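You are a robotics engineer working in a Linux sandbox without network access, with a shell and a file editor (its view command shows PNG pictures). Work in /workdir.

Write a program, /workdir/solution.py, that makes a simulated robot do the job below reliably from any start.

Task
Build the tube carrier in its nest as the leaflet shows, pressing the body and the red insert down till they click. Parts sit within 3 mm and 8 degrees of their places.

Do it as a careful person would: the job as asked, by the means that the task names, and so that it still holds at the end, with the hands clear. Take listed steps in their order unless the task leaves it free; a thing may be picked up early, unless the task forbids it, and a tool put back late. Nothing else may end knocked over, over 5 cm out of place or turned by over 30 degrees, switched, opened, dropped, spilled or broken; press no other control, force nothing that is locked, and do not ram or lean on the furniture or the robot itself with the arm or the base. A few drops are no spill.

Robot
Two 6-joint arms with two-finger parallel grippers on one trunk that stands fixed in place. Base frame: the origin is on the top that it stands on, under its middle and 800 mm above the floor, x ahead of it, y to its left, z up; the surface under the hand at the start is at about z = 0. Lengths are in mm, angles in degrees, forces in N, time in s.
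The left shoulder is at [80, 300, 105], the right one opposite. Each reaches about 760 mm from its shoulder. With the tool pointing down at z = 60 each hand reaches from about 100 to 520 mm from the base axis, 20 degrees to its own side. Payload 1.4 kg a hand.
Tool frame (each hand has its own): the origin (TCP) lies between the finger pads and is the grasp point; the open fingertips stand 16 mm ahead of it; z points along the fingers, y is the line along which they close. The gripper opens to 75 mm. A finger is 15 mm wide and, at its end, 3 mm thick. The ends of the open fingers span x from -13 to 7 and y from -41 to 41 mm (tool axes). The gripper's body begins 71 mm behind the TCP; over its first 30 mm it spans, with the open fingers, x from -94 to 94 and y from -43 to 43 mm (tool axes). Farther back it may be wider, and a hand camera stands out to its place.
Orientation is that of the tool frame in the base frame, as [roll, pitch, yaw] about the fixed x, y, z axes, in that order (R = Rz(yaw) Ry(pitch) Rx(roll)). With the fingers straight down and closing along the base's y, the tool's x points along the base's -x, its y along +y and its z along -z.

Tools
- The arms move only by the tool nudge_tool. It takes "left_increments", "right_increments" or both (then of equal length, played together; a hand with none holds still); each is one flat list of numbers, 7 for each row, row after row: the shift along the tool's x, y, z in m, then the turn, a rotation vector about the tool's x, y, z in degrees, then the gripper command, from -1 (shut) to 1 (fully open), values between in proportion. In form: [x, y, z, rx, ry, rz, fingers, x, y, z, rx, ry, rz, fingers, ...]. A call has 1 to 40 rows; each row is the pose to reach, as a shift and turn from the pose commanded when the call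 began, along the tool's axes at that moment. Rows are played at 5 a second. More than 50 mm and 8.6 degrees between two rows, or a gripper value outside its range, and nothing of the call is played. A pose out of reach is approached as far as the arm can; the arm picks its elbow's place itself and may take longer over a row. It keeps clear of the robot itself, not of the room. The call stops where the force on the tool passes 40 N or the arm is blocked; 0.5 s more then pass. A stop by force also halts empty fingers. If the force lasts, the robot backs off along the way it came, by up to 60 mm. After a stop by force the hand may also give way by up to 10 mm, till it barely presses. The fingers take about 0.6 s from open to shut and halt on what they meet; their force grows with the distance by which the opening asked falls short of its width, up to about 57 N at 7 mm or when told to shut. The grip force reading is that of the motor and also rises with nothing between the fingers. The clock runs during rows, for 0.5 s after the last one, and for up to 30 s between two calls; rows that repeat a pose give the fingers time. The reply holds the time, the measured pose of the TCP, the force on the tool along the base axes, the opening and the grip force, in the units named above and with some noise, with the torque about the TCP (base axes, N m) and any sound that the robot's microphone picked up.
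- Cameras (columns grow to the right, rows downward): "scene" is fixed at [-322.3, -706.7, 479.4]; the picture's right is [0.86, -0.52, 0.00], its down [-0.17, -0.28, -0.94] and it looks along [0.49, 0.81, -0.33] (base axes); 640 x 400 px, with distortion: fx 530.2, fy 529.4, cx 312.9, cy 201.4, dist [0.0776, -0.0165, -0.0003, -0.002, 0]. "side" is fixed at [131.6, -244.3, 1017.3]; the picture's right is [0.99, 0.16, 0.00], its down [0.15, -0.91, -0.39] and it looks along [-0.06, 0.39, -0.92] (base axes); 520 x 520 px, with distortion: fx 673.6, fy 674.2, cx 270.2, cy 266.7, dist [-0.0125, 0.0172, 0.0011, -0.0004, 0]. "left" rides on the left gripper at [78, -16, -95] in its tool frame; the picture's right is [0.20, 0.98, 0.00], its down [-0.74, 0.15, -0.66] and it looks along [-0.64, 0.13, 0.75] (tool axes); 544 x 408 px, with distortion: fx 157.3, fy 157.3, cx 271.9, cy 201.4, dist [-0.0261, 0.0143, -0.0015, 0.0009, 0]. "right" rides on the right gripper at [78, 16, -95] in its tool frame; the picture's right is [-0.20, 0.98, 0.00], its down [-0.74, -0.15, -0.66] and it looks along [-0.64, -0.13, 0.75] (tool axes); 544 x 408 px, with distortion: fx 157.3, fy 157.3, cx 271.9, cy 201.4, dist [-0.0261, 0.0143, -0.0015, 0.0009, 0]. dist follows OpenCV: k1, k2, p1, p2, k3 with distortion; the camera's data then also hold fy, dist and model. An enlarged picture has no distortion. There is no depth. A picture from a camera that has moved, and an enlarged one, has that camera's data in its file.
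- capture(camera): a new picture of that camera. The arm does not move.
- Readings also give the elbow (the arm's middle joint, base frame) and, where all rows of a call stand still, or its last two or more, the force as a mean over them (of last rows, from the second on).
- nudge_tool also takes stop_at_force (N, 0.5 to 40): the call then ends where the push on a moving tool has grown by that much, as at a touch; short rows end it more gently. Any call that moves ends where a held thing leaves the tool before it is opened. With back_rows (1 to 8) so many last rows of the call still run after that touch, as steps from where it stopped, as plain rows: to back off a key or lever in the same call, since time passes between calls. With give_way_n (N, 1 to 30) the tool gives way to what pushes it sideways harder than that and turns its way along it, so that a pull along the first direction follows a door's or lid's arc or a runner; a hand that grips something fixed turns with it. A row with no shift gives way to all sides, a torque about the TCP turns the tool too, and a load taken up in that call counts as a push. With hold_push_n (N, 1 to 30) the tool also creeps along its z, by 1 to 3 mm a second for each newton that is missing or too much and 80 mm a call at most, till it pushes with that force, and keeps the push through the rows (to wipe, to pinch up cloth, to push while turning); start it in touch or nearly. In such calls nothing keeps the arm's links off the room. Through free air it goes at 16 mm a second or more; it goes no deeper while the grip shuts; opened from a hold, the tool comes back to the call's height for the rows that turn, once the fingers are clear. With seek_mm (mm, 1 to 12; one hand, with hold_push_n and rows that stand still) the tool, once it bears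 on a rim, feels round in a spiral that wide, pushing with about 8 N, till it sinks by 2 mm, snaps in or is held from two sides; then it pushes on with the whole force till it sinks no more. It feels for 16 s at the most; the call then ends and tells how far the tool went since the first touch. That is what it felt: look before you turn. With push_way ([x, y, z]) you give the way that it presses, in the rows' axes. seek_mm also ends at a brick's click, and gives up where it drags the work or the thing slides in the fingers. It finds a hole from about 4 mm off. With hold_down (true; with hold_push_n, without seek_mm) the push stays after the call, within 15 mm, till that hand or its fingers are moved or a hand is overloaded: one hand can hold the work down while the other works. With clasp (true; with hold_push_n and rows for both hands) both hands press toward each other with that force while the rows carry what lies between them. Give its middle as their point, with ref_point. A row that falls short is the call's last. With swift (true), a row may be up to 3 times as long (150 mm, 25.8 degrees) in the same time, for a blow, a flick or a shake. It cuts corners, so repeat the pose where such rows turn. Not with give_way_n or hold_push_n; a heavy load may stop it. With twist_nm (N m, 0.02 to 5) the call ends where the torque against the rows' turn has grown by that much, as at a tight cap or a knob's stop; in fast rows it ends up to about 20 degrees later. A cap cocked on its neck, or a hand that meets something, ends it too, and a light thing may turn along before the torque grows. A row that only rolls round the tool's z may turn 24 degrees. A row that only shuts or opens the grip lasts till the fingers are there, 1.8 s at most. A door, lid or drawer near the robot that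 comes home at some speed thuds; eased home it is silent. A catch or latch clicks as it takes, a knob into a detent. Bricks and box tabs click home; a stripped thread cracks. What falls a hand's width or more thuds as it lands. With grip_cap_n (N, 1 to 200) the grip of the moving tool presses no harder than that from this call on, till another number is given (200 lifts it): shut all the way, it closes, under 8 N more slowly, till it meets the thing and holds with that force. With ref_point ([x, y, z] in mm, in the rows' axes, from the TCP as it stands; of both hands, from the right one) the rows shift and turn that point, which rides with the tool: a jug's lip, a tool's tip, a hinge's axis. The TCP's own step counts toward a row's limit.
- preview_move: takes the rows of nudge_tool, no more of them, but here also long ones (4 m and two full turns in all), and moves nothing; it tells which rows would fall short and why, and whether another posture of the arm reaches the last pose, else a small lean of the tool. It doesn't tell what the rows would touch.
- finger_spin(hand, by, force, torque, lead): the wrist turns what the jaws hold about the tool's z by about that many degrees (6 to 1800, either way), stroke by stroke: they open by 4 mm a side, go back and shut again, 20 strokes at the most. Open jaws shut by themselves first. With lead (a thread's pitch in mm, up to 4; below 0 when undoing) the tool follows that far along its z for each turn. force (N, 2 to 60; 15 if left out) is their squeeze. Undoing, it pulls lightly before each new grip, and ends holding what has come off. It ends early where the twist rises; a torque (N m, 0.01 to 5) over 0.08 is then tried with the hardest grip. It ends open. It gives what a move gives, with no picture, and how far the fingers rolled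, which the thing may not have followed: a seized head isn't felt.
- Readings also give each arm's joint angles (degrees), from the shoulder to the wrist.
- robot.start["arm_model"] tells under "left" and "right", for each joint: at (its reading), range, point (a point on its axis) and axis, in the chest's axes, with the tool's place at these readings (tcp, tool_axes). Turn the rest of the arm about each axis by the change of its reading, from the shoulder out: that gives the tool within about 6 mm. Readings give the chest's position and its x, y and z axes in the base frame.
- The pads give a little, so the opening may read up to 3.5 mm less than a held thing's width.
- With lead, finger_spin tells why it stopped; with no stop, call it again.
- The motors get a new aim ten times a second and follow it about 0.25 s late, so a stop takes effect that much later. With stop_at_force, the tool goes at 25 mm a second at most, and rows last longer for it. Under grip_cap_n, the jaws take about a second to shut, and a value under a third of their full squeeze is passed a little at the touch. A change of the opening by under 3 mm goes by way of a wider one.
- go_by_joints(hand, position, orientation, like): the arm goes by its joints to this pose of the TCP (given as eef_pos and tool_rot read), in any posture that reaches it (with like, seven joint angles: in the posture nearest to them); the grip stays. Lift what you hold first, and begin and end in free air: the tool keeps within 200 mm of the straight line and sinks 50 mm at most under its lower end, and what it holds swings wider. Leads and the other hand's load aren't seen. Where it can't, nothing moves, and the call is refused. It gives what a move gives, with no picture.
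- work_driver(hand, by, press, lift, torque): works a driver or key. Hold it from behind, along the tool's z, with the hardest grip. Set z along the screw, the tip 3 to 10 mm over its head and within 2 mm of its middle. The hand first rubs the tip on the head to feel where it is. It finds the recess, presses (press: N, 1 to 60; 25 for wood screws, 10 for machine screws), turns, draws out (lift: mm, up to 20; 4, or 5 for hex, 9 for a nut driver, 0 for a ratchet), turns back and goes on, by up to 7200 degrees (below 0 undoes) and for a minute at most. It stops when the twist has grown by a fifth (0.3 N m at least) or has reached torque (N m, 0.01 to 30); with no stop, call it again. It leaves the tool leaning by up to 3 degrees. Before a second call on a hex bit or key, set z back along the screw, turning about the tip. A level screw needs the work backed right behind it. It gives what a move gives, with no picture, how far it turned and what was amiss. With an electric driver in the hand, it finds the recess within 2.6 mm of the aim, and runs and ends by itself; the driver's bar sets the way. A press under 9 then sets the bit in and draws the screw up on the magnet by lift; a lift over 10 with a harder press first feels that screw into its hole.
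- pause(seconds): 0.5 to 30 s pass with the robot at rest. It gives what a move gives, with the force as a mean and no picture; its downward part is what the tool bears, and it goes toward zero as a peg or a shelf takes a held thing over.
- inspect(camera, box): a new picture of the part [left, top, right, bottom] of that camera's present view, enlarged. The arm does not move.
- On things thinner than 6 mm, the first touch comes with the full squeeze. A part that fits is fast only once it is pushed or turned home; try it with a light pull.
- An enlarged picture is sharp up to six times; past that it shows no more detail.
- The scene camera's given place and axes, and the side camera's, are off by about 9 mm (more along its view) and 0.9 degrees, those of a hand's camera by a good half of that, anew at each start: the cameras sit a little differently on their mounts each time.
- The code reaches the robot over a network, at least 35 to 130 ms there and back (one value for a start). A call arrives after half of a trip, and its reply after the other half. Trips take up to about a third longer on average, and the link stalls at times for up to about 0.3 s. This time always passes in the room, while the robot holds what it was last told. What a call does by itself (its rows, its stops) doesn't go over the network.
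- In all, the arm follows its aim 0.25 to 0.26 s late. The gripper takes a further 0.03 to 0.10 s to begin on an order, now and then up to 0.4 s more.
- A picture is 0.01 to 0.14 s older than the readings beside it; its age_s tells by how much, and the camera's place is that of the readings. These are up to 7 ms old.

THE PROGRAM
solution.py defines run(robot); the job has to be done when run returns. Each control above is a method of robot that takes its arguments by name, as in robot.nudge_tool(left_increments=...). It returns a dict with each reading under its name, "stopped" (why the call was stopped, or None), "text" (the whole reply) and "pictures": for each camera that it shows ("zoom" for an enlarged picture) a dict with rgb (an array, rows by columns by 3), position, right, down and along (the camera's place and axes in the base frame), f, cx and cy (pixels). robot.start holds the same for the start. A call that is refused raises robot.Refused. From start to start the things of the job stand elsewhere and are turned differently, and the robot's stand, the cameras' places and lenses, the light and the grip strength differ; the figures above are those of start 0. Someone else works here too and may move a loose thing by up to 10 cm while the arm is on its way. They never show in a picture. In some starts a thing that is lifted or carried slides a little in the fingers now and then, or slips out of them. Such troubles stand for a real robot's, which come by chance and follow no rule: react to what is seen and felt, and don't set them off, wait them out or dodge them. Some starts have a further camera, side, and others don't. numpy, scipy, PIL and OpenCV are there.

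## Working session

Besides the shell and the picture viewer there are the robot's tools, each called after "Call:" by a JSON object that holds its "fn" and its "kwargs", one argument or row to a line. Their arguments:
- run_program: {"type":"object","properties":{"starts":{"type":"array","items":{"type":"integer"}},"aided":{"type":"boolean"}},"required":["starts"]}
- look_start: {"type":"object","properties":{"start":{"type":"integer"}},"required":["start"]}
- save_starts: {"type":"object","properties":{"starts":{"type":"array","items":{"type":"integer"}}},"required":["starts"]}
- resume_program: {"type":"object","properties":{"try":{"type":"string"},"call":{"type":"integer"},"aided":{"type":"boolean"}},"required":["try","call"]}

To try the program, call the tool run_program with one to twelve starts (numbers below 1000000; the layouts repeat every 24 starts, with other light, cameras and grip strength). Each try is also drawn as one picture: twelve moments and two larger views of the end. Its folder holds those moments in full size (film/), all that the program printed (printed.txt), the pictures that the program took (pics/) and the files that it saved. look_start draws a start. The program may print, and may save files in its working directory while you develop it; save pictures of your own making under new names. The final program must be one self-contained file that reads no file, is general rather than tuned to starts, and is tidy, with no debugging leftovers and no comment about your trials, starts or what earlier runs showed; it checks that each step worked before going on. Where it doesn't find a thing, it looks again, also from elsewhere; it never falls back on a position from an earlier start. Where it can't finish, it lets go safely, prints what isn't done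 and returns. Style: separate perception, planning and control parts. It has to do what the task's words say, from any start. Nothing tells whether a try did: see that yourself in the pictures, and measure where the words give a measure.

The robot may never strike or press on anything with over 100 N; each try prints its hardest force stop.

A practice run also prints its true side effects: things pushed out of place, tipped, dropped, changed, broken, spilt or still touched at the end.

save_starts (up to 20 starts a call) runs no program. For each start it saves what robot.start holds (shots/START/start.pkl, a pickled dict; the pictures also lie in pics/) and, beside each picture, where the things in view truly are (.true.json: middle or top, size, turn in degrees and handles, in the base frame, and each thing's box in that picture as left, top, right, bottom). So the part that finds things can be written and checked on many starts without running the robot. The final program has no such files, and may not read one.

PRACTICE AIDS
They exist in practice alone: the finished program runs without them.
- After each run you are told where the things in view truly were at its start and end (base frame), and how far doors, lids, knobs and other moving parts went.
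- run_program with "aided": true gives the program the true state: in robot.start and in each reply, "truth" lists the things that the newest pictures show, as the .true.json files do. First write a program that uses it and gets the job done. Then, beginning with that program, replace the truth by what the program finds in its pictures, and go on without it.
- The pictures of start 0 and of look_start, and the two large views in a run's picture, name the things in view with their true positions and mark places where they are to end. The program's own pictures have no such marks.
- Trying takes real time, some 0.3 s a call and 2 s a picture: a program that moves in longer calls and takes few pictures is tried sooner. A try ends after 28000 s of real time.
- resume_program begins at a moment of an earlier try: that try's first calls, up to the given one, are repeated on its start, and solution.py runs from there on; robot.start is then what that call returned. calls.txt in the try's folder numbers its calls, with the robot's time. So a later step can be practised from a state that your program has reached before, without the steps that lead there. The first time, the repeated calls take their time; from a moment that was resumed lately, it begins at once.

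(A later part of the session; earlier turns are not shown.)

```bash
cd /workdir; cat src/e_eye.py src/f_kin.py
```

```text
# ======================================================================================================
# Perception: a hand's camera, and what it has seen of the table
# ======================================================================================================

class Eye:
    """Takes pictures with one hand's camera and places them by that hand's read pose."""
    PALM = [(x, y, z) for x in (-94, 7) for y in (-45, 45) for z in (-62, -101)]

    def __init__(self, robot, arm):
        self.robot, self.arm = robot, arm
        self.lens = robot.start['pictures'][arm.side]
        given = Pose(self.lens['position'], np.transpose([self.lens[key] for key in ('right', 'down', 'along')]))
        self.nominal = self.mount = arm.pose.inverse() @ given
        self.trust = 0.0

    @property
    def pose(self):
        return self.arm.pose @ self.mount

    def fingers(self):
        return Solid(Fingers(self.arm.opening), self.arm.pose, (10, 10, 10), 0.3)

    def view(self, reply, picture):
        self.arm.listen(reply)
        return View(reply['pictures'][picture], self.pose)

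    def wide(self):
        view = self.view(self.robot.capture(camera=self.arm.side), self.arm.side)
        fingers = Fingers(self.arm.opening)
        for block in (fingers.surface(-1), fingers.surface(1), self.PALM):
            view.cover(self.arm.pose.outer(block))
        return view

    def zoom(self, solids, margin):
        """An enlarged picture of the solids, with so many mm around them."""
        points = np.concatenate([s.pose.outer(s.shape.edges(s.pose.inner(self.pose.p))[0]) for s in solids])
        local = self.pose.inner(points)
        pixels = cv2.projectPoints(local, np.zeros(3), np.zeros(3), camera_matrix(self.lens), np.array(self.lens['dist'], float))[0][:, 0]
        size = np.array(self.lens['rgb'].shape[1::-1])
        low, high = np.clip(pixels.min(axis=0), 0, size), np.clip(pixels.max(axis=0), 0, size)
        share = np.clip(((high - low + 2 * margin * self.lens['f'] / local[:, 2].mean()) / size).max(), 1 / 6, 0.9)
        corner = np.clip((low + high - share * size) / 2, 0, (1 - share) * size)
        box = [int(round(value)) for value in (*corner, *(corner + share * size))]
        return self.view(self.robot.inspect(camera=self.arm.side, box=box), 'zoom')

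    def calibrate(self):
        """Finds where the camera truly sits, from the fingers' outline. It keeps the clearest of its tries."""
        if self.trust > 0.88:
            return
        view = self.zoom([self.fingers()], 16)
        view.pose = self.arm.pose @ self.nominal
        fingers = refine(view, search(view, [self.fingers()], 18, 18))[0]
        if fingers.support > max(self.trust, 0.6):
            self.trust, self.mount = fingers.support, fingers.pose.inverse() @ view.pose

    def identify(self, hints):
        """The thing that an enlarged picture shows at a sighting, or None."""
        guesses = [Solid(SHAPES[hint.name], Pose(hint.base), (8, 8, 8), 4) for hint in hints]
        view = self.zoom(guesses, 12)
        likeliest = max((refine(view, search(view, [guess], 7, 22)) for guess in guesses), key=support)
        solid = best_fit(view, likeliest, 3, 8)[0]
        standing = abs(solid.pose.p[2]) < 25 and angle_between(solid.pose.axis, Z) < 12
        return solid if solid.support > 0.6 and standing else None

    def recognise(self, shape, middle, doubt, known):
        """The likeliest way in which a part rests near a point. The edges of known things, given as groups of solids,
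        don't count for it."""
        view = self.zoom([Solid.about(shape, middle), *(solid for group in known for solid in group)], doubt + 8)
        others = [self.fingers()]
        for group in known:
            group = refine(view, search(view, group, 25, 20, others), others)
            if support(group) > 0.55:
                others += group
                view.discount(np.concatenate([solid.outline(view, group)[0] for solid in group]))
        return best_resting(view, shape, middle, doubt, others)

    def look(self, solids, doubt, beside=()):
        """Fits solids that are within so many mm of where they are thought to be, and the part in the fingers."""
        view = self.zoom(solids + self.arm.load(), doubt + 4)
        if self.arm.held:
            self.arm.held = self.fit_held(view, solids)
        return solids and best_fit(view, solids, doubt, max(doubt, 6), [self.fingers(), *self.arm.load(), *beside])

    def fit_held(self, view, others):
        """The part in the fingers (tool frame). It is taken to have slid straight out unless more is plain to see."""
        known, others = self.arm.load()[0], [self.fingers(), *others]
        slid = replace(known, slack=(0.15, 0.15, 3), lean_slack=0.7)
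        best = refine(view, search(view, [slid], 4, 0, others), others, anchor=known.pose)[0]
        if best.support < known.support - 0.05:
            free = best_fit(view, [replace(known, slack=(2, 2, 3), lean_slack=3)], 8, 4, others)[0]
            best = free if free.support > best.support + 0.06 else best
        return replace(best, pose=self.arm.pose.inverse() @ best.pose)


class Bench:
    """What is known of the table: the nest with what is built in it, the loose parts and the obstacles."""
    NEAR = 125

    def __init__(self):
        self.seen = {}
        self.built = {}
        self.leaflet = None
        self.trunk = Solid(SHAPES['trunk'], Pose(), (10, 10, 4), 1)
        self.clutter = []
        self.upset = False      # whether loose parts may have fallen over

    def seat(self, name):
        """Where a part's underside is or belongs: on its host's axis, at its height over the nest's plate."""
        offset = self.built.get(name, self.built.get(FITS[name].host, (0, 0)))
        return self.seen['nest'].pose @ Pose((*offset, FITS[name].seat))

    def stack(self):
        """The nest and those parts in it that can be seen."""
        hidden = ('ring', 'capsule') if 'body' in self.built else ()
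        return [replace(self.seen['nest'], slack=(5, 5, 5), lean_slack=2)] + [
            Solid(SHAPES[name], self.seat(name), (FITS[name].play, FITS[name].play, 0.05), 0.05)
            for name in self.built if name not in hidden]

    def measure_stack(self, eye, doubt):
        """Fits the stack to a new picture. Gives the fitted solids by name, or None if it isn't there."""
        stack = eye.look(self.stack(), doubt)
        if support(stack) < 0.55 or abs(stack[0].pose.p[2] - NEST_PLATE) > 20:
            return None
        self.seen['nest'] = stack[0]
        for part in stack[1:]:
            fit = FITS[part.shape.name]
            host = np.array(self.built.get(fit.host, (0, 0)))
            offset = stack[0].pose.inner(part.pose.p)[:2] - host
            self.built[part.shape.name] = host + unit(offset) * min(np.linalg.norm(offset), fit.play)
        return {solid.shape.name: solid for solid in stack}

    def check_seat(self, eye, name):
        """Whether a part that has just gone into the nest is seen to sit in its place. If so, it counts as built."""
        fit = FITS[name]
        self.built[name] = self.seen['nest'].pose.inner(self.seat(name).p)[:2]
        stack = self.measure_stack(eye, 8)
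        if not (stack and stack[name].support > 0.5 and
                np.linalg.norm(stack[fit.host].pose.inner(stack[name].pose.p)[:2]) < fit.play + 1.2):
            del self.built[name]
        return name in self.built

    def neighbours(self, point, within, apart):
        """The known things near a point, but for one, as groups of solids."""
        groups = [self.stack() if name == 'nest' else [solid] for name, solid in self.seen.items() if name != apart]
        return [group for group in groups if level_distance(group[0].middle, point) < within]

    def measure_part(self, eye, name, doubt):
        """Fits a loose part to a new picture. Gives its pose; if it isn't there, forgets it and gives None."""
        part = self.seen.pop(name)
        beside = sum(self.neighbours(part.middle, 35, name), [])
        part = eye.look([replace(part, slack=(5, 5, 5), lean_slack=0.15 * part.shape.radius)], doubt, beside)[0]
        if part.support < 0.5:
            return None
        self.seen[name] = part
        return part.pose

    def settle(self, eye, name, level):
        """Slides a loose part along the line of sight till it rests on a level that has been felt."""
        part = self.seen[name]
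        ray = part.middle - eye.pose.p
        self.seen[name] = replace(part, pose=part.pose.shifted(ray * np.clip(level - part.footing[2], -8, 8) / ray[2]))
        return self.seen[name].pose

    def recognise(self, eye, name, point, doubt):
        """Looks for a loose part near a point, however it may lie. Tells whether it is there."""
        self.seen.pop(name, None)
        part = eye.recognise(SHAPES[name], point, doubt, self.neighbours(point, 60, name))
        if part.support > 0.6 and part.evidence > part.shape.radius ** 2 / 24 and -25 < part.footing[2] < FITS[name].mouth + 35:
            self.seen[name] = part
        return name in self.seen

    def is_on_catch(self, part):
        """Whether a part with a catch is so far in that it only needs pressing."""
        x, y, z = self.seat(part.shape.name).inner(part.pose.p)
        return FITS[part.shape.name].clicks > 0 and np.hypot(x, y) < 4 and abs(z) < 7 and part.pose.axis[2] > 0.98

    def is_open(self, point):
        """Whether a point lies on the open table."""
        return level_distance(point, self.trunk.pose.p) > 40 and (self.leaflet is None or self.leaflet.distance(point) > -12)

    def is_vacant(self, point):
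        """Whether a loose part could stand there."""
        return self.is_open(point) and not (self.built and level_distance(point, self.seen['nest'].pose.p) < 35)

    def note(self, solid):
        if solid.shape.name not in self.built and not (self.built and solid.shape.name == 'nest'):
            self.seen[solid.shape.name] = solid

    def look_for(self, eye, wanted, view):
        """Looks closely at all that may be one of the wanted things in a wide picture."""
        for hints in sightings(view):
            likely = [hint for hint in hints if hint.name in wanted and hint.name not in self.seen and hint.score > hints[0].score - 0.15]
            known = any(level_distance(solid.pose.p, hints[0].base) < 15 for solid in self.seen.values())
            if likely and not known and self.is_vacant(likely[0].base) and (solid := eye.identify(hints)):
                self.note(solid)

    def look_for_fallen(self, eye, name, view):
        """Looks closely at all that may be a fallen part in a wide picture, and at the nest if that is near."""
        shape = SHAPES[name]
        points = [point for point in blobs_of(view, shape)
                  if self.is_open(point) and (shape.tint or not self.neighbours(point, 12, name))][:4]
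        mouth = self.seat(name).outer((FITS[name].mouth - FITS[name].seat + shape.height / 4) * Z)
        if level_distance(mouth, view.pose.p) < self.NEAR and view.shows(view.project(mouth)):
            points.insert(0, mouth)
        return any(self.recognise(eye, name, point, 15) for point in points)

    def refresh(self, eye, name):
        """Measures a loose part and all that stands near it anew, since the readings err differently from pose to pose."""
        view, place = eye.wide(), self.seen[name].footing

        def near(point):
            return level_distance(point, place) < self.NEAR and view.shows(view.project(point))

        if self.built and near(self.seen['nest'].pose.p):
            self.measure_stack(eye, 25)
        if self.upset:
            self.recognise(eye, name, self.seen[name].middle, 25)
        else:
            self.measure_part(eye, name, 25)
        if name not in self.seen:
            return
        place = self.seen[name].footing
        if near(self.trunk.pose.p + 40 * unit(place - self.trunk.pose.p)):
            trunk = Solid(SHAPES['trunk'], Pose(place[2] * Z, lean(Z, upward(self.seen[name].pose))), (10, 10, 3), 0.5)
            trunk = refine(view, search(view, [trunk], 30, 10, [eye.fingers()]), [eye.fingers()])[0]
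            self.trunk = trunk if trunk.support > 0.5 else self.trunk
        self.clutter = []
        for hints in reversed(sightings(view)):
            point = hints[0].base
            if near(point) and hints[0].score > 0.6 and self.is_vacant(point) and level_distance(point, place) > 20:
                solid = eye.identify(hints)
                if solid and solid.shape.name != name:
                    self.note(solid)
                elif hints[0].score > 0.8:
                    self.clutter.append(Solid(SHAPES[hints[0].name], Pose(point)))
        if self.leaflet and self.leaflet.distance(place) < self.NEAR:
            leaflet = find_leaflet(view, place[2])
            if leaflet and leaflet.agrees_with(self.leaflet, place):
                self.leaflet = Leaflet(leaflet.frame, self.leaflet.span)


# ======================================================================================================
# Planning: the arm's kinematics
# ======================================================================================================

class Kinematics:
    """One arm, from the robot's own description of it. All methods work on many postures at once."""

    def __init__(self, model, chest):
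        self.joints = [i for i, axis in enumerate(model['axis']) if np.any(axis)]
        self.home, self.range, points, axes = (np.array(model[key], float)[self.joints]
                                               for key in ('at', 'range', 'point', 'axis'))
        self.points, self.axes = chest.outer(points), unit(axes) @ chest.R.T
        self.tool = chest @ Pose(model['tcp'], np.transpose(model['tool_axes']))
        self.base = self.points[0] * (1, 1, 0)

    def forward(self, angles):
        """The tool's places and axes, and the joints' points and axes."""
        R, p = np.tile(np.eye(3), (len(angles), 1, 1)), np.zeros((len(angles), 3))
        points, axes = [], []
        for point, axis, angle in zip(self.points, self.axes, (angles - self.home).T):
            points.append(R @ point + p)
            axes.append(R @ axis)
            R = R @ turn(axis, angle[:, None])
            p = points[-1] - R @ point
        return R @ self.tool.p + p, R @ self.tool.R, np.stack(points, axis=1), np.stack(axes, axis=1)

    def inverse(self, poses, spare):
        """The elbow-up joint angles for tool poses, so many degrees short of the limits, and whether they get there."""
        p, R = np.array([pose.p for pose in poses]), np.array([pose.R for pose in poses])
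        azimuth = np.degrees(np.arctan2(p[:, 1] - self.base[1], p[:, 0] - self.base[0]))
        heading = np.degrees(np.arctan2(-R[:, 0, 1], R[:, 1, 1]))
        angles = np.tile([0.0, 10, 110, 60, 90, 0], (len(poses), 1))
        angles[:, 0], angles[:, 5] = azimuth * np.sign(self.axes[0, 2]), wrap(heading - azimuth) * np.sign(self.axes[5, 2])
        for _ in range(20):
            now_p, now_R, points, axes = self.forward(angles)
            miss = np.hstack([p - now_p, 200 * np.radians(rotation_vector(R @ now_R.transpose(0, 2, 1)))])
            if np.abs(miss).max() < 0.1:
                break
            slopes = np.concatenate([np.cross(axes, now_p[:, None] - points), 200 * axes], axis=2)
            step = np.linalg.solve(slopes @ slopes.transpose(0, 2, 1) + 25 * np.eye(6), slopes @ miss[..., None])[..., 0]
            step = np.degrees(step) * np.minimum(1, 0.45 / np.maximum(np.abs(step).max(axis=1, keepdims=True), 1e-9))
            angles = np.clip(angles + step, self.range[:, 0] + spare, self.range[:, 1] - spare)
        return angles, np.linalg.norm(miss, axis=1) < 0.5
```

```bash
cd /workdir; cat src/g_plan.py src/h_arm.py
```

```text
# ======================================================================================================
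# Planning: clearance, grips and paths
# ======================================================================================================

TRAVEL_HEIGHT = 105.0
GRIP_ROOMS = 16, 9, 37      # how much wider than a part the fingers open: freely, in tight places, and astride
LEANS = -35, 42             # the pitches at which palm and camera still clear the table


@dataclass
class Post:
    """An upright cylinder on the table."""
    centre: np.ndarray
    radius: float
    top: float

    def distance(self, points):
        side = np.linalg.norm(points[..., :2] - self.centre[:2], axis=-1) - self.radius
        above = points[..., 2] - self.top
        return np.hypot(np.maximum(side, 0), np.maximum(above, 0)) + np.minimum(np.maximum(side, above), 0)


@dataclass
class Rod:
    """All that lies within a radius of a line between two points."""
    start: np.ndarray
    end: np.ndarray
    radius: float

    def distance(self, points):
        line, offset = self.end - self.start, points - self.start
        share = np.clip((offset * line).sum(axis=-1) / (line * line).sum(axis=-1), 0, 1)
        return np.linalg.norm(offset - share[..., None] * line, axis=-1) - self.radius


def obstacles_on(bench, apart=None):
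    """The trunk, the leaflet and the things on the table, but for the one that the hand is going to."""
    trunk = bench.trunk.pose.p
    solids = [solid for name, solid in bench.seen.items() if name not in (apart, 'nest')] + bench.clutter
    if apart != 'nest' and 'nest' in bench.seen:
        solids += bench.stack()
    return [Post(trunk, 53, trunk[2] + 68), Post(trunk, 37, trunk[2] + 105), Rod(trunk + 100 * Z, trunk + (-190, 0, 550), 24),
            *(Post(solid.middle, solid.extent[0], solid.middle[2] + solid.extent[1]) for solid in solids),
            *([bench.leaflet] if bench.leaflet else [])]


def hand_balls(opening, mount, held=None):
    """Centres (tool frame) and radii of balls that make up the hand and what it holds."""
    fingers = Fingers(opening)
    balls = [(*point, 0) for side in (-1, 1) for point in fingers.surface(side)]
    if held:
        balls += [(*held.pose.outer(polar(held.shape.radius, azimuth, z)), 0)
                  for azimuth in range(0, 360, 45) for z in (0, held.shape.height)]
    balls += [(x, y, -86, 18) for x in np.linspace(-80, -7, 5) for y in np.linspace(-29, 29, 4)]
    balls += [(-44, 0, -115, 33), (-44, 0, -145, 33), (*(mount.p + (4, 0, -7)), 21)]
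    balls += [(share * mount.p[0], share * mount.p[1], -122, 18) for share in (0, 0.25, 0.5, 0.75)]
    balls = np.array(balls, float)
    return balls[:, :3], balls[:, 3]


def pointing_down(heading, pitch):
    """Tool axes with the camera on the side against the heading, and the fingers pitched toward the heading."""
    return turn(Z, heading) @ turn(Y, -pitch) @ np.diag([-1.0, 1, -1])


def bearing(pose):
    """The heading and pitch of a tool that points about down."""
    heading = np.degrees(np.arctan2(-pose.R[0, 1], pose.R[1, 1]))
    return heading, np.degrees(np.arctan2(pose.axis @ polar(1, heading), -pose.axis[2]))


def end_hold(shape, pitch):
    """How a standing part is to lie in the tool frame when it is gripped."""
    up, tip = pointing_down(0, pitch)[2], np.array([0.5, 0, Fingers.TIP])
    top = min(Fingers.CORNERS @ up) + FITS[shape.name].grip_depth
    return Solid.about(shape, tip + up * (top - shape.height / 2 - up @ tip), up)


def is_endwise(axis):
    """Whether the fingers close on the two ends of a part with this axis (tool frame)."""
    return abs(axis[1]) > 0.7


def between_pads(axis):
    """The direction that a part's axis (tool frame) takes when the fingers shut on it."""
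    return unit(axis * ((0, 1, 0) if is_endwise(axis) else (1, 0, 1)))


def faces_hand(axis):
    """Whether it is a part's top end, rather than its underside, that the fingers take."""
    return axis[2] < 0.15


def side_hold(shape, axis):
    """How a fallen part is to lie in the tool frame when it is gripped, for about a given direction of its axis."""
    axis, pad = between_pads(axis), np.array([0.5, 0, Fingers.TIP - min(shape.radius - 4.5, 3.5)])
    along = 0 if is_endwise(axis) else (shape.height / 2 - 4.5) * (1 if faces_hand(axis) else -1)
    return Solid.about(shape, pad - along * axis, axis)


def grip_width(held):
    axis = held.pose.axis
    return held.shape.height if is_endwise(axis) else 2 * held.shape.end_radius(faces_hand(axis))


def gripped(part):
    """How a part (tool frame) comes to lie when the fingers shut on it."""
    axis = between_pads(part.pose.axis)
    flipped = part.shape.reversible and axis[2] > 0
    return Solid.about(part.shape, part.middle * (1, 0, 1), -axis if flipped else axis, support=1.0)


def upright_pitch(held):
    """The hand's pitch at which what it holds stands upright; half a turn where there is none."""
    x, _, z = held.pose.axis
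    return 180 if is_endwise(held.pose.axis) else np.degrees(np.arctan2(-x, -z))


def fingertips_over(held):
    """How far the fingertips are over the underside of the part that they hold."""
    return min(held.pose.inner(Fingers.CORNERS)[:, 2])


def aligned(hand, hold, target):
    """The hand's pose, with the least turn, that puts a hold (tool frame) on a target's point and along its axis."""
    R = lean(hand.R @ hold.axis, target.axis) @ hand.R
    return Pose(target.p - R @ hold.p, R)


@dataclass
class Approach:
    """A way straight down: the part as held, the fingers' opening, the poses at its end and at its beginning, the
    least clearance and how good it is."""
    hold: Solid
    opening: float
    pose: Pose
    hover: Pose
    clearance: float
    merit: float


class Planner:
    """Chooses poses and paths for one arm that keep it clear of the given obstacles and of itself."""
    PITCHES = (0, -10, 10, -20, 20, -28)
    ROLLS = range(-130, 131, 10)
    LOOKOUTS = ((185, -10, 0), (185, -45, 0), (185, -85, 0), (310, -68, 0), (185, 40, 0), (320, -62, -45), (185, -28, 25),
                (185, -65, 25), (330, -78, 20), (260, -30, -35), (185, -108, 0), (185, 15, -25), (260, 50, 0), (185, 75, 0))

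    def __init__(self, kinematics, eye):
        self.kinematics, self.eye = kinematics, eye
        self.base = kinematics.base

    def azimuth(self, point):
        return np.degrees(np.arctan2(point[1] - self.base[1], point[0] - self.base[0]))

    def stance(self, pose):
        """A pose as radius and azimuth from the arm's base, height, the wrist's roll and pitch."""
        azimuth, (heading, pitch) = self.azimuth(pose.p), bearing(pose)
        return np.array([np.linalg.norm((pose.p - self.base)[:2]), azimuth, pose.p[2], wrap(heading - azimuth), pitch])

    def pose(self, stance):
        radius, azimuth, height, roll, pitch = stance
        return Pose(self.base + polar(radius, azimuth, height), pointing_down(azimuth + roll, pitch))

    def lookouts(self):
        """Poses from which the camera sees the table piece by piece."""
        inward = np.sign(self.base[1])
        return [self.pose((radius, inward * azimuth, 125 - 0.1 * (radius - 185), inward * roll, 0))
                for radius, azimuth, roll in self.LOOKOUTS]

    def body(self, angles):
        """This arm at its present angles, as obstacles to the other one."""
        tcp, _, points, _ = (part[0] for part in self.kinematics.forward(angles[None]))
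        chain = [self.base, *points[1:], tcp]
        return [Rod(start, end, radius) for start, end, radius in zip(chain, chain[1:], (48, 40, 40, 45, 50, 75))]

    def clearance(self, poses, opening, obstacles, held=None):
        """For each pose the least distance from hand and wrist to anything; minus infinity where out of reach."""
        angles, reached = self.kinematics.inverse(poses, spare=5)
        joints = self.kinematics.forward(angles)[2]
        centres, radii = hand_balls(opening, self.eye.mount, held)
        centres = np.concatenate([[pose.outer(centres) for pose in poses], joints[:, 3:5]], axis=1)
        radii = np.r_[radii, 42, 42]
        shoulder, elbow = joints[:, 1:2], joints[:, 2:3]
        own = [*(Post(self.base + (-10, y, 0), 58, 60) for y in (-65, 0, 65)),
               Rod(shoulder - 25 * Z, shoulder, 42), Rod(shoulder, elbow, 32)]
        least = np.min([(thing.distance(centres) - radii).min(axis=1) for thing in (*own, *obstacles)], axis=0)
        return np.where(reached, least, -np.inf)

    def rate(self, hold, poses, room, obstacles, lift=30):
        """The approaches that end at these poses, from at least so far above."""
        opening = grip_width(hold) + room
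        hovers = [pose.shifted(max(TRAVEL_HEIGHT - pose.p[2], lift) * Z) for pose in poses]
        columns = [pose.toward(hover, share) for pose, hover in zip(poses, hovers) for share in (0, 0.2, 0.5, 1)]
        clearance = self.clearance(columns, opening, obstacles).reshape(len(poses), -1).min(axis=1)
        rolls = np.abs([self.stance(pose)[3] for pose in poses])
        merit = np.minimum(clearance, 12 + 0.25 * (np.minimum(clearance, 28) - 12)) - 0.02 * rolls
        return [Approach(hold, opening, *way) for way in zip(poses, hovers, clearance, merit)]

    def end_approaches(self, hold, target, room, obstacles, lift=30):
        """Ways down to an upright target from all sides; a pitched hand counts less."""
        poses = [aligned(Pose(R=pointing_down(self.azimuth(target.p) + roll, 0)), hold.pose, target) for roll in self.ROLLS]
        return [replace(way, merit=way.merit - 0.25 * abs(upright_pitch(hold))) for way in self.rate(hold, poses, room, obstacles, lift)]

    def side_approaches(self, part, room, obstacles):
        """Ways down to a fallen part; the nearer to upright it can then be turned, the more they count."""
        ways = []
        for pitch in (LEANS[0], -22, 0, 22, 33, LEANS[1]):
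            for roll in self.ROLLS:
                hand = Pose(R=pointing_down(self.azimuth(part.middle) + roll, pitch))
                hold = side_hold(part.shape, part.pose.axis @ hand.R)
                if angle_between(hand.R @ hold.pose.axis, part.pose.axis) < (13 if is_endwise(hold.pose.axis) else 6):
                    way, = self.rate(hold, [aligned(hand, hold.pose, part.pose)], room, obstacles)
                    upright = upright_pitch(gripped(hold))
                    ways.append(replace(way, merit=way.merit - 0.1 * abs(upright - np.clip(upright, *LEANS))))
        return ways

    def free_places(self, held, start, obstacles):
        """Ways to set a part down on the open table, as upright as can be and with room to lean back for the next grip."""
        upright, inward = upright_pitch(held), np.sign(self.base[1])
        pitch = 0 if is_endwise(held.pose.axis) else np.clip(upright, *LEANS)
        stances = [(radius, inward * azimuth, 22, roll) for radius in (170, 210, 250) for azimuth in range(-60, 21, 16)
                   for roll in range(-120, 121, 30)]
        ways = self.rate(held, [self.pose((*stance, pitch)) for stance in stances], GRIP_ROOMS[0], obstacles)
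        next_pitch = 0 if abs(upright - pitch) < 30 else 0.8 * LEANS[int(pitch < 0)]
        onward = self.rate(held, [self.pose((*stance, next_pitch)) for stance in stances], GRIP_ROOMS[0], obstacles)
        for way, then in zip(ways, onward):
            space = min(thing.distance(way.pose.p * (1, 1, 0)) for thing in obstacles) - 40
            way.merit = min(way.merit, then.merit, space) - 0.01 * level_distance(way.pose.p, start.p)
        return ways

    def sweep(self, start, end):
        """Poses from one to another that go round the arm's base, in steps that make a row each."""
        a, b = self.stance(start), self.stance(end)
        change = np.abs(b - a)
        length = np.linalg.norm([change[0], np.radians(change[1]) * max(a[0], b[0]), change[2]])
        count = 1 + int(max(length / 30, np.hypot(abs(b[1] + b[3] - a[1] - a[3]), change[4]) / 6))
        tilts = [Pose(R=self.pose(stance).R.T @ pose.R) for stance, pose in ((a, start), (b, end))]
        return [self.pose(a + share * (b - a)) @ tilts[0].toward(tilts[1], share) for share in np.arange(1, count + 1) / count]

    def path(self, start, end, opening, obstacles, held):
        """The direct way if that is about as clear as its ends, else the best one by a stop between; or None."""
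        def least(poses):
            return self.clearance(poses, opening, obstacles, held).min()

        ends = [least([pose]) for pose in (start, end)]
        wanted = min(15, *(value - 2 for value in ends if np.isfinite(value)))
        ways = [self.sweep(start, end)]
        if least(ways[0]) < wanted:
            a, b = self.stance(start), self.stance(end)
            stops = [self.pose((radius, azimuth, max(a[2], b[2], TRAVEL_HEIGHT), roll, 0))
                     for radius in (185, 225, 280, 340) for azimuth in (a[1], (a[1] + b[1]) / 2, b[1]) for roll in {a[3], b[3], 0}]
            ways += [self.sweep(start, stop) + self.sweep(stop, end) for stop in stops]
        clearances = [least(way) for way in ways]
        best = max(range(len(ways)), key=lambda i: min(clearances[i], wanted) - 0.02 * len(ways[i]))
        return ways[best] if clearances[best] > min(0, wanted) else None


# ======================================================================================================
# Control: one arm
# ======================================================================================================

class Arm:
    """Moves one arm. Every move is the difference from the pose that it reads to the pose that is wanted."""
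    FULL_OPENING = 75.0
    GRIP_FORCE, PRESS_LIMIT = 40, 28
    STIFFNESS = 1.0     # N for each mm that the aim lies beyond what the hand touches

    def __init__(self, robot, side):
        self.robot, self.side = robot, side
        start = robot.start
        chest = Pose(start['chest position'], np.transpose(start['chest axes']))
        self.kinematics = Kinematics(start['arm_model'][side], chest)
        self.jaws = self.FULL_OPENING
        self.held, self.width = None, 0.0
        self.catches = 0
        self.read(start)
        self.eye = Eye(robot, self)
        self.planner = Planner(self.kinematics, self.eye)

    def read(self, reply):
        def value(name):
            return np.array(reply[f'{self.side}_{name}'], float)

        self.pose = Pose(value('eef_pos'), Rotation.from_euler('xyz', value('tool_rot'), degrees=True).as_matrix())
        self.angles = value('joint angles')[self.kinematics.joints]
        self.force, self.opening = value('wrist_force'), float(value('opening'))
        self.listen(reply)

    def listen(self, reply):
        """Counts the catches that have snapped in and have not popped out again."""
        sounds = str(reply.get('heard') or '')
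        self.catches = max(0, self.catches + sounds.count('snap') - sounds.count('pop'))

    def load(self):
        """The part in the fingers, in the base frame, as a list that may be empty."""
        return moved([self.held], self.pose) if self.held else []

    def play(self, poses, **options):
        """Runs through the poses, a row each. Tells whether it got through all of them."""
        origin = self.pose
        for first in range(0, len(poses), 40):
            steps = [origin.inverse() @ pose for pose in poses[first:first + 40]]
            rows = [(*step.p / 1000, *rotation_vector(step.R), 2 * self.jaws / self.FULL_OPENING - 1) for step in steps]
            reply = self.robot.nudge_tool(**{f'{self.side}_increments': np.ravel(rows).tolist()}, **options)
            self.read(reply)
            if self.held and self.opening < self.width - 4:
                name, self.held = self.held.shape.name, None
                raise Failure(f'the {name} is not in the fingers')
            if reply['stopped'] or 'out of reach' in reply['text']:
                return False
            origin = origin @ steps[-1]
        return True

    def line(self, goal, step=20.0, **options):
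        distance, angle = self.pose.gap(goal)
        count = 1 + int(max(distance / step, angle / 5))
        return self.play([self.pose.toward(goal, (i + 1) / count) for i in range(count)], **options)

    def shift(self, shift):
        return self.line(self.pose.shifted(shift))

    def feel(self, shift, force=6):
        """Moves slowly and stops at a touch. Tells whether the way was free."""
        return self.line(self.pose.shifted(shift), 2.0, stop_at_force=force)

    def bring(self, hold, target, turning):
        """Brings a hold (tool frame) to a target. Small errors are made up only in part and without turning, since
        the soft joints stick and then overshoot."""
        if turning and angle_between((self.pose @ hold).axis, target.axis) > 1.5:
            self.line(aligned(self.pose, hold, target))
        for _ in range(3):
            miss = target.p - (self.pose @ hold).p
            if np.linalg.norm(miss) > 0.8:
                self.shift(miss * (1 if np.hypot(*miss[:2]) > 3 else (0.65, 0.65, 1)))
        if np.linalg.norm(target.p - (self.pose @ hold).p) > 8:
            raise Failure('the hand does not get there')

    def press(self, way, catches):
        """Presses harder step by step till so many catches hold, and no longer, since bending pops them out again."""
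        for _ in range(16):
            if self.catches >= catches or -self.force @ way > self.PRESS_LIMIT:
                break
            self.shift(4 * way)
        self.ease()
        return self.catches >= catches

    def ease(self):
        """Takes the strain out of the arm, so that it doesn't spring when the fingers open."""
        for _ in range(5):
            if np.linalg.norm(self.force) > 2:
                self.shift(self.force / self.STIFFNESS)

    def set_jaws(self, opening):
        self.jaws = float(np.clip(opening, 0, self.FULL_OPENING))
        self.play([self.pose] * 2, grip_cap_n=self.GRIP_FORCE)

    def shut_on(self, part):
        """Shuts the fingers on a part (tool frame). Tells whether they have stopped at its width."""
        self.set_jaws(0)
        if abs(self.opening + 1 - grip_width(part)) < 3:
            self.held, self.width = gripped(part), self.opening
        return self.held is not None

    def let_go(self):
        self.ease()
        self.held = None
        self.set_jaws(self.opening + 12)

    def rise(self):
        if self.pose.p[2] < TRAVEL_HEIGHT - 8:
            self.shift((TRAVEL_HEIGHT - self.pose.p[2]) * Z)

    def travel(self, goal, obstacles):
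        """Goes through free air to a pose at travelling height. Tells whether it got there."""
        path = self.planner.path(self.pose, goal, max(self.jaws, self.opening), obstacles, self.held)
        return path is not None and self.play(path) and (self.pose.gap(goal)[0] < 5 or self.line(goal))
```

```bash
cd /workdir; cat src/i_job.py; cat dev/mk.sh dev/hooks.py dev/debug.py dev/pop.py
```

```text
# ======================================================================================================
# The job
# ======================================================================================================

class Builder:
    """Carries out the leaflet's steps, and checks each one."""
    ATTEMPTS = 8
    LEAST_CLEARANCE = -2

    def __init__(self, robot):
        self.arm, self.idle = Arm(robot, 'left'), Arm(robot, 'right')
        self.mishaps = (Failure, robot.Refused)
        self.bench = Bench()
        self.shunned = []
        self.done = []

    def obstacles(self, apart=None):
        return obstacles_on(self.bench, apart) + self.idle.planner.body(self.idle.angles)

    def go(self, pose):
        if not self.arm.travel(pose, self.obstacles()):
            raise Failure('the way is blocked')

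    # ---- finding things

    def lookouts(self):
        """Opens the fingers and takes the hand to one clear lookout after another."""
        arm = self.arm
        for lookout in arm.planner.lookouts():
            arm.jaws = arm.FULL_OPENING
            if arm.planner.clearance([lookout], arm.jaws, self.obstacles())[0] > 12 and arm.travel(lookout, self.obstacles()):
                yield lookout

    def survey(self, wanted):
        """Looks from where the hand is, then from the lookouts, till the wanted things are found."""
        eye, bench, lookouts = self.arm.eye, self.bench, self.lookouts()

        def missing():
            return [name for name in wanted if name not in bench.seen]

        while missing():
            eye.calibrate()
            view = eye.wide()
            bench.leaflet = bench.leaflet or find_leaflet(view)
            bench.look_for(eye, missing(), view)
            for name in missing():
                if bench.upset and name in FITS:
                    bench.look_for_fallen(eye, name, view)
            if missing() and next(lookouts, None) is None:
                return

    def find(self, name):
        self.survey([name])
        if name not in self.bench.seen:
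            raise Failure(f'cannot find the {name}')

    # ---- choosing ways

    def best(self, ways):
        return max(ways, key=self.merit)

    def merit(self, way):
        """An approach that is like one that has failed counts less."""
        return way.merit - 6 * sum(distance < 40 and angle < 25 for distance, angle in map(way.hover.gap, self.shunned))

    def way_to_seat(self, hold):
        name = hold.shape.name
        lift = FITS[name].mouth - FITS[name].seat + 22
        return self.best(self.arm.planner.end_approaches(hold, self.bench.seat(name), GRIP_ROOMS[0], self.obstacles('nest'), lift))

    def ways_to_standing(self, part, room):
        """Approaches to an upright part, rated by the room both to pick it up and to put it in."""
        planner, ways = self.arm.planner, []
        for pitch in planner.PITCHES:
            hold = end_hold(part.shape, pitch)
            onward = self.way_to_seat(hold)
            ways += [replace(way, merit=min(way.merit, onward.merit) + 0.1 * way.merit)
                     for way in planner.end_approaches(hold, part.pose, room, self.obstacles(part.shape.name))]
            if self.merit(self.best(ways)) > 12:
                break
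        return ways

    def ways_to_part(self, name):
        """The approaches to a loose part that have room enough."""
        part, ways = self.bench.seen[name], []
        for room in GRIP_ROOMS:
            if part.pose.axis[2] > 0.9:
                found = self.ways_to_standing(part, room)
            else:
                found = self.arm.planner.side_approaches(part, room, self.obstacles(name))
            ways += [way for way in found if way.clearance > self.LEAST_CLEARANCE]
            if ways and self.best(ways).clearance > 5:
                break
        return ways

    # ---- steering by sight

    def line_up(self, hold, target, above, measure, within):
        """Steps down toward a point so far above a target, looking after each step, till the hold is close over it.
        The measure gives the target anew; so does this method."""
        for gap, doubt in ((20, 8), (7, 5), (4.5, 3), (3.5, 3), (2.5, 3), (2.5, 3), (2.5, 3)):
            self.arm.bring(hold(), target.shifted((above + gap) * upward(target)), turning=gap > 5)
            target = measure(doubt)
            if gap < 5 and off_line((self.arm.pose @ hold()).p - target.p, upward(target)) < within:
                break
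        return target

    # ---- picking up

    def get_over(self, name):
        """Brings the open hand over a loose part, and gives the approach that suits what it sees from there."""
        arm, bench = self.arm, self.bench
        for tolerance in (3, 6, 12, 24):
            self.find(name)
            if not (ways := self.ways_to_part(name)):
                del bench.seen[name]
                raise Failure(f'there is no room to grip the {name}')
            way = self.best(ways)
            arm.jaws = way.opening
            self.go(way.hover)
            bench.refresh(arm.eye, name)
            ways = self.ways_to_part(name) if name in bench.seen else []
            close = [way for way in ways if max(arm.pose.gap(way.hover)) < 40]
            if close and self.merit(way := self.best(close)) > self.merit(self.best(ways)) - tolerance:
                arm.jaws = way.opening
                self.go(way.hover)
                return way
        raise Failure(f'cannot get over the {name}')

    def measure_part(self, name, doubt):
        pose = self.bench.measure_part(self.arm.eye, name, doubt)
        if pose is None:
            raise Failure(f'the {name} has moved')
        return pose

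    def lower_by_sight(self, name, hold, target):
        arm = self.arm
        for _ in range(3):
            if not arm.feel(target.p - (arm.pose @ hold).p):
                if np.linalg.norm(self.measure_part(name, 3).p - (arm.pose @ hold).p) > 3.5:
                    raise Failure(f'the fingers met something at the {name}')
                return
            arm.bring(hold, target, turning=False)
            target = self.measure_part(name, 3)
            if np.all(np.abs(arm.pose.inner(target.p) - hold.p) < (1.5, 2, 1)):
                return

    def lower_by_touch(self, name, hold, target):
        """Feels for the table beside a part that is so low that sight alone would miss it."""
        arm = self.arm
        arm.feel(target.p - (arm.pose @ hold).p - 12 * Z)
        arm.ease()
        level = arm.pose.outer(Fingers.CORNERS)[:, 2].min()
        arm.shift(1.5 * Z)
        self.measure_part(name, 3)
        arm.shift((self.bench.settle(arm.eye, name, level).p - (arm.pose @ hold).p) * (1, 1, 0))

    def grip(self, way):
        """Lowers the open fingers round a part, and shuts them on it."""
        arm, hold, name = self.arm, way.hold.pose, way.hold.shape.name
        part = self.bench.seen[name]
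        tips = min((way.pose.outer(Fingers.CORNERS) - part.footing) @ upward(part.pose))
        target = self.line_up(lambda: hold, self.measure_part(name, 15), 2 * part.extent[1] - tips, partial(self.measure_part, name), 1.5)
        (self.lower_by_touch if tips < 5 else self.lower_by_sight)(name, hold, target)
        if not arm.shut_on(moved([self.bench.seen[name]], arm.pose.inverse())[0]):
            raise Failure(f'the fingers missed the {name}')

    def pick(self, name):
        """Grips a part and lifts it, unless it only needs pressing."""
        arm = self.arm
        way = self.get_over(name)
        self.shunned.append(way.hover)
        self.grip(way)
        self.shunned.pop()
        part = self.bench.seen.pop(name)
        if not self.bench.is_on_catch(part):
            arm.shift(20 * upward(part.pose))
            arm.eye.look([], 6)
            arm.rise()

    def set_down(self):
        """Puts the part in the fingers on a free place on the table, as upright as the hand can lean."""
        arm = self.arm
        self.go(self.best(arm.planner.free_places(arm.held, arm.pose, self.obstacles())).hover)
        arm.shift((25 - arm.load()[0].footing[2]) * Z)
        arm.feel(-55 * Z)
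        part = arm.load()[0]
        arm.let_go()
        arm.rise()
        self.bench.seen[part.shape.name] = Solid(part.shape, Pose(part.footing))

    def fetch(self, name):
        """Gets a part into the fingers the right way up. One that has fallen over is turned upright stage by stage."""
        for _ in range(6):
            if not self.arm.held:
                self.pick(name)
            if abs(upright_pitch(self.arm.held)) < 33:
                return
            self.set_down()
        raise Failure(f'cannot turn the {name} upright')

    # ---- putting in

    def measure_seat(self, name, doubt):
        if not (self.bench.measure_stack(self.arm.eye, doubt) or self.bench.measure_stack(self.arm.eye, 2 * doubt + 10)):
            raise Failure('the nest is not as expected')
        return self.bench.seat(name)

    def put_in(self, name):
        """Brings the part in the fingers into its host, as far as it goes without force or as the fingers allow."""
        arm, fit = self.arm, FITS[name]
        mouth, seat = fit.mouth - fit.seat, self.measure_seat(name, 25)
        for _ in range(4):
            seat = self.line_up(lambda: arm.held.pose, seat, mouth, partial(self.measure_seat, name), 0.8)
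            for _ in range(3):
                rest = max(fit.catch, fit.rim - fit.seat + 1 - fingertips_over(arm.held))
                free = arm.feel(seat.outer((rest - 1) * Z) - arm.load()[0].pose.p)
                seat = self.measure_seat(name, 3)
                height = seat.inner(arm.load()[0].pose.p)[2]
                if height < rest + 1.5 or not free:
                    break
            if height < rest + 2.5:
                return
            arm.ease()
            arm.shift((mouth + 12 - height) * seat.axis)
        raise Failure(f'the {name} does not go in')

    def click_in(self, name):
        """Presses a part down till it clicks. A catch that has popped out takes again only after a lift."""
        arm, up = self.arm, self.bench.seat(name).axis
        for attempt in range(3):
            if attempt:
                arm.shift((4 + 1.5 * attempt) * up)
            if arm.press(-up, FITS[name].clicks):
                return

    def place(self, name):
        """Puts the part in the fingers in, presses it home if it has a catch, and lets it go."""
        arm, fit = self.arm, FITS[name]
        if not self.bench.is_on_catch(arm.load()[0]):
            way = self.way_to_seat(arm.held)
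            self.shunned.append(way.hover)
            self.go(way.hover)
            self.put_in(name)
            self.shunned.pop()
        if fit.clicks and fingertips_over(arm.held) > fit.rim - fit.seat + 0.5:
            self.click_in(name)
        arm.let_go()
        arm.shift(30 * self.bench.seat(name).axis)

    def sits(self, name):
        """Whether a part that has left the fingers over the nest is in its place. One with a catch has to have clicked."""
        arm, bench = self.arm, self.bench
        if arm.held or 'nest' not in bench.seen or level_distance(arm.pose.p, bench.seen['nest'].pose.p) > 60:
            return False
        possible = arm.catches >= FITS[name].clicks
        seated = possible and bench.check_seat(arm.eye, name)
        arm.rise()
        return seated or possible and bench.check_seat(arm.eye, name)

    # ---- the whole

    def recover(self):
        """Frees the hand after a step has gone wrong."""
        arm = self.arm
        arm.ease()
        if not arm.held and arm.jaws < arm.opening + 6:
            arm.set_jaws(max(arm.opening, arm.width) + 12)
        arm.rise()

    def add(self, name):
        """Tries till a part sits in its place."""
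        trouble = None
        for attempt in range(self.ATTEMPTS):
            try:
                if attempt:
                    self.bench.upset = True
                    self.recover()
                    if self.sits(name):
                        return
                    if self.arm.held and attempt % 3 == 2:
                        self.set_down()
                self.find('nest')
                self.fetch(name)
                self.place(name)
                if self.sits(name):
                    return
                raise Failure(f'the {name} does not sit in its place')
            except self.mishaps as mishap:
                trouble = mishap
        raise Failure(trouble)

    def build(self):
        self.survey(('nest', *ORDER))
        for name in ORDER:
            self.add(name)
            self.done.append(name)

    def withdraw(self):
        """Sets down what the hand still holds, and takes it away from the nest."""
        self.recover()
        if self.arm.held:
            self.set_down()
        for lookout in self.lookouts():
            if not self.bench.neighbours(lookout.p, 80, None):
                return


def run(robot):
    builder = Builder(robot)
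    try:
        builder.build()
    except builder.mishaps as mishap:
        print(f'Not put in: {", ".join(ORDER[len(builder.done):])} ({mishap}).')
    try:
        builder.withdraw()
    except builder.mishaps as mishap:
        print(f'The hand is not clear: {mishap}.')
#!/bin/bash
cd /workdir
if [ "$1" = final ]; then cat src/*.py > solution.py; else
 (cat src/*.py; echo; echo "_HOOKS = r'''"; cat dev/hooks.py $1; echo "'''"; cat dev/debug.py) > solution.py; fi
python -m py_compile solution.py && wc -l solution.py
for m in ('survey', 'get_over', 'pick', 'place', 'grip', 'put_in', 'set_down', 'recover', 'withdraw', 'fetch', 'find', 'add'):
    if hasattr(Builder, m): _trace(Builder, m)
_trace(Bench, 'refresh', lambda b, r, e, n: _p('  refreshed trunk', _sol(b.trunk), 'clutter', [_sol(c) for c in b.clutter], 'leaflet', b.leaflet and b.leaflet.frame.p))
_trace(Eye, 'calibrate', lambda e, r: _p('  mount', e.mount.p, 'trust %.2f' % e.trust))
_V = [None]
_trace(Eye, 'zoom', lambda e, r, *a: _V.__setitem__(0, r))
_trace(Eye, 'wide', lambda e, r: _keep(r, [], [e.fingers()]))
def _ident(e, r, hints):
    _keep(_V[0], [r] if r else [], [e.fingers()])
    _p('  #%d identify' % _N[0], [(h.name, round(h.score, 2)) for h in hints], hints[0].base, '->', r and _sol(r))
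_trace(Eye, 'identify', _ident)
def _recog(e, r, shape, middle, doubt, known):
    _keep(_V[0], [r], [e.fingers()])
    _p('  #%d recognise near' % _N[0], middle, '->', _sol(r), 'axis', r.pose.axis * 10, 'mid', r.middle, 'ev %.0f' % r.evidence)
_trace(Eye, 'recognise', _recog)
def _look(e, r, solids, doubt, beside=()):
    _keep(_V[0], list(r) + e.arm.load(), [e.fingers()])
    t = '  #%d look ' % _N[0]
    if r: t += _sol(r[0]) + ''.join(' | %s %s %.2f' % (_name(s), r[0].pose.inner(s.pose.p), s.support) for s in r[1:])
    if r and _name(r[0]) != 'nest': t += ' in tool %s' % e.arm.pose.inner(r[0].pose.p)
    if e.arm.held:
        t += ' || held ' + _sol(e.arm.held)
        if r: w = e.arm.load()[0].pose; t += ' at %s lean %s' % (r[0].pose.inner(w.p), np.degrees(w.axis @ r[0].pose.R)[:2])
    _p(t)
_trace(Eye, 'look', _look)
_trace(Builder, 'ways_to_part', lambda b, r, n: _p('  way', b.arm.planner.stance(b.best(r).hover), 'clear %.0f merit %.0f open %.0f' % (b.best(r).clearance, b.best(r).merit, b.best(r).opening)) if r else _p('  no way'))
_trace(Bench, 'check_seat', lambda b, r, e, n: r or _s('#%d check_seat %s False' % (_N[0], n)))
_trace(Arm, 'shut_on', lambda a, r, part: _p('  shut', r, 'op %.1f want %.1f' % (a.opening, grip_width(part)), r and 'upright pitch %.0f' % upright_pitch(a.held)))


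# ---------------- debugging harness (dev builds only)
import pickle, traceback, time as _time, builtins
np.set_printoptions(precision=1, suppress=True, linewidth=200)
_N = [0]; _T = [0.0]; _OUT = []; _SUM = []; _PICS = [0]; _BEFORE = []
def _log(*a):
    with open('log.pkl', 'ab') as f: pickle.dump(a, f)
def _p(*a): _OUT.append(' '.join(map(str, a)))
def _s(*a): _p(*a); _SUM.append(_OUT[-1])
_TRUTH = {}
class _Rec:
    def __init__(self, robot):
        self.robot = robot; self.start = robot.start; self.Refused = robot.Refused
        _log('start', {}, robot.start)
    def __getattr__(self, name):
        def f(**kw):
            r = getattr(self.robot, name)(**kw)
            _log(name, kw, r); _N[0] += 1; _PICS[0] += name in ('capture', 'inspect')
            if r.get('truth'): _TRUTH.update({t['name'].split()[-1]: t for t in r['truth']})
            if 'time' in r and r['time'] is not None: _T[0] = r['time']
            if name == 'nudge_tool':
                side = 'left' if 'left_increments' in kw else 'right'
                rows = np.reshape(kw[side + '_increments'], (-1, 7))
                extra = {k: v for k, v in r.items() if not k.startswith(('left_', 'right_', 'chest', 'stopped in', 'stops so')) and k not in ('time', 'text', 'pictures', 'truth') and v is not None and 'joints allow' not in k}
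                _p('   #%d t%.0f %s n%d d%s g%.0f %s -> p%s F%s op%.1f %s' % (_N[0], r['time'], side[0], len(rows), rows[-1, :3] * 1000, (rows[-1, 6] + 1) * 37.5,
                      'feel' if 'stop_at_force' in kw else '', np.array(r[side + '_eef_pos']), np.array(r[side + '_wrist_force']), r[side + '_opening'], extra or ''))
                if extra: _SUM.append('#%d %s' % (_N[0], ' '.join(str(v)[:70] for v in extra.values())))
            elif r.get('heard'): _s('#%d heard' % _N[0], r['heard'])
            if r.get('truth'): _p('      truth', ' '.join('%s%s' % (t['name'].split()[-1], t['centre']) for t in r['truth'] if t['name'].split()[-1] in ORDER))
            return r
        return f
def _name(solid): return getattr(solid.shape, 'name', 'fingers')
_FITS = {}
def _keep(v, ss, os=()):
    _FITS[_N[0]] = (v.pose.p, v.pose.R, [(_name(s), s.pose.p, s.pose.R, s.support) for s in ss], [(o.shape.half * 2, o.pose.p, o.pose.R) for o in os])
def _flush():
    pickle.dump(_FITS, open('fits.pkl', 'wb'))
def _trace(cls, meth, after=None):
    old = getattr(cls, meth)
    def new(self, *a, **kw):
        if after is None: _p('== %s %s #%d t%.0f' % (meth, ' '.join(x for x in a if isinstance(x, str)), _N[0], _T[0]))
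        try:
            r = old(self, *a, **kw)
        except Failure as e:
            if not hasattr(e, 'told'): _s('#%d !! %s: %s' % (_N[0], meth, e)); e.told = 1
            raise
        if after: after(self, r, *a, **kw)
        return r
    setattr(cls, meth, new)
def _sol(s): return '%s p%s lean%s sup %.2f' % (_name(s), s.pose.p, np.degrees(s.pose.axis[:2]), s.support)
exec(_HOOKS)
_run = run
def run(robot):
    t0 = _time.time()
    try:
        _run(_Rec(robot))
    except Exception:
        _s(traceback.format_exc()[-500:])
    finally:
        _flush()
        open('trace.txt', 'w').write('\n'.join(_OUT))
        print('\n'.join(_SUM)[-600:])
        import resource
        print('END calls %d pics %d t %.0f real %.0f cpu %.0f mem %d' % (_N[0], _PICS[0], _T[0], _time.time() - t0, _time.process_time(), resource.getrusage(0).ru_maxrss // 1024))
_press = Arm.press; _popped = []
def _sab_press(self, way, catches):
    ok = _press(self, way, catches)
    if ok and catches == 2 and not _popped:
        _popped.append(1)
        self.shift(10 * way)
        for i in range(12):
            self.line(Pose(self.pose.p, turn(X, 0.7) @ self.pose.R))
            if self.catches < 2: break
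        _s('SABOTAGE pop after', i, self.catches)
        self.line(Pose(self.pose.p, turn(X, -0.7 * (i + 1)) @ self.pose.R))
        self.ease()
        return self.catches >= 2
    return ok
Arm.press = _sab_press
```

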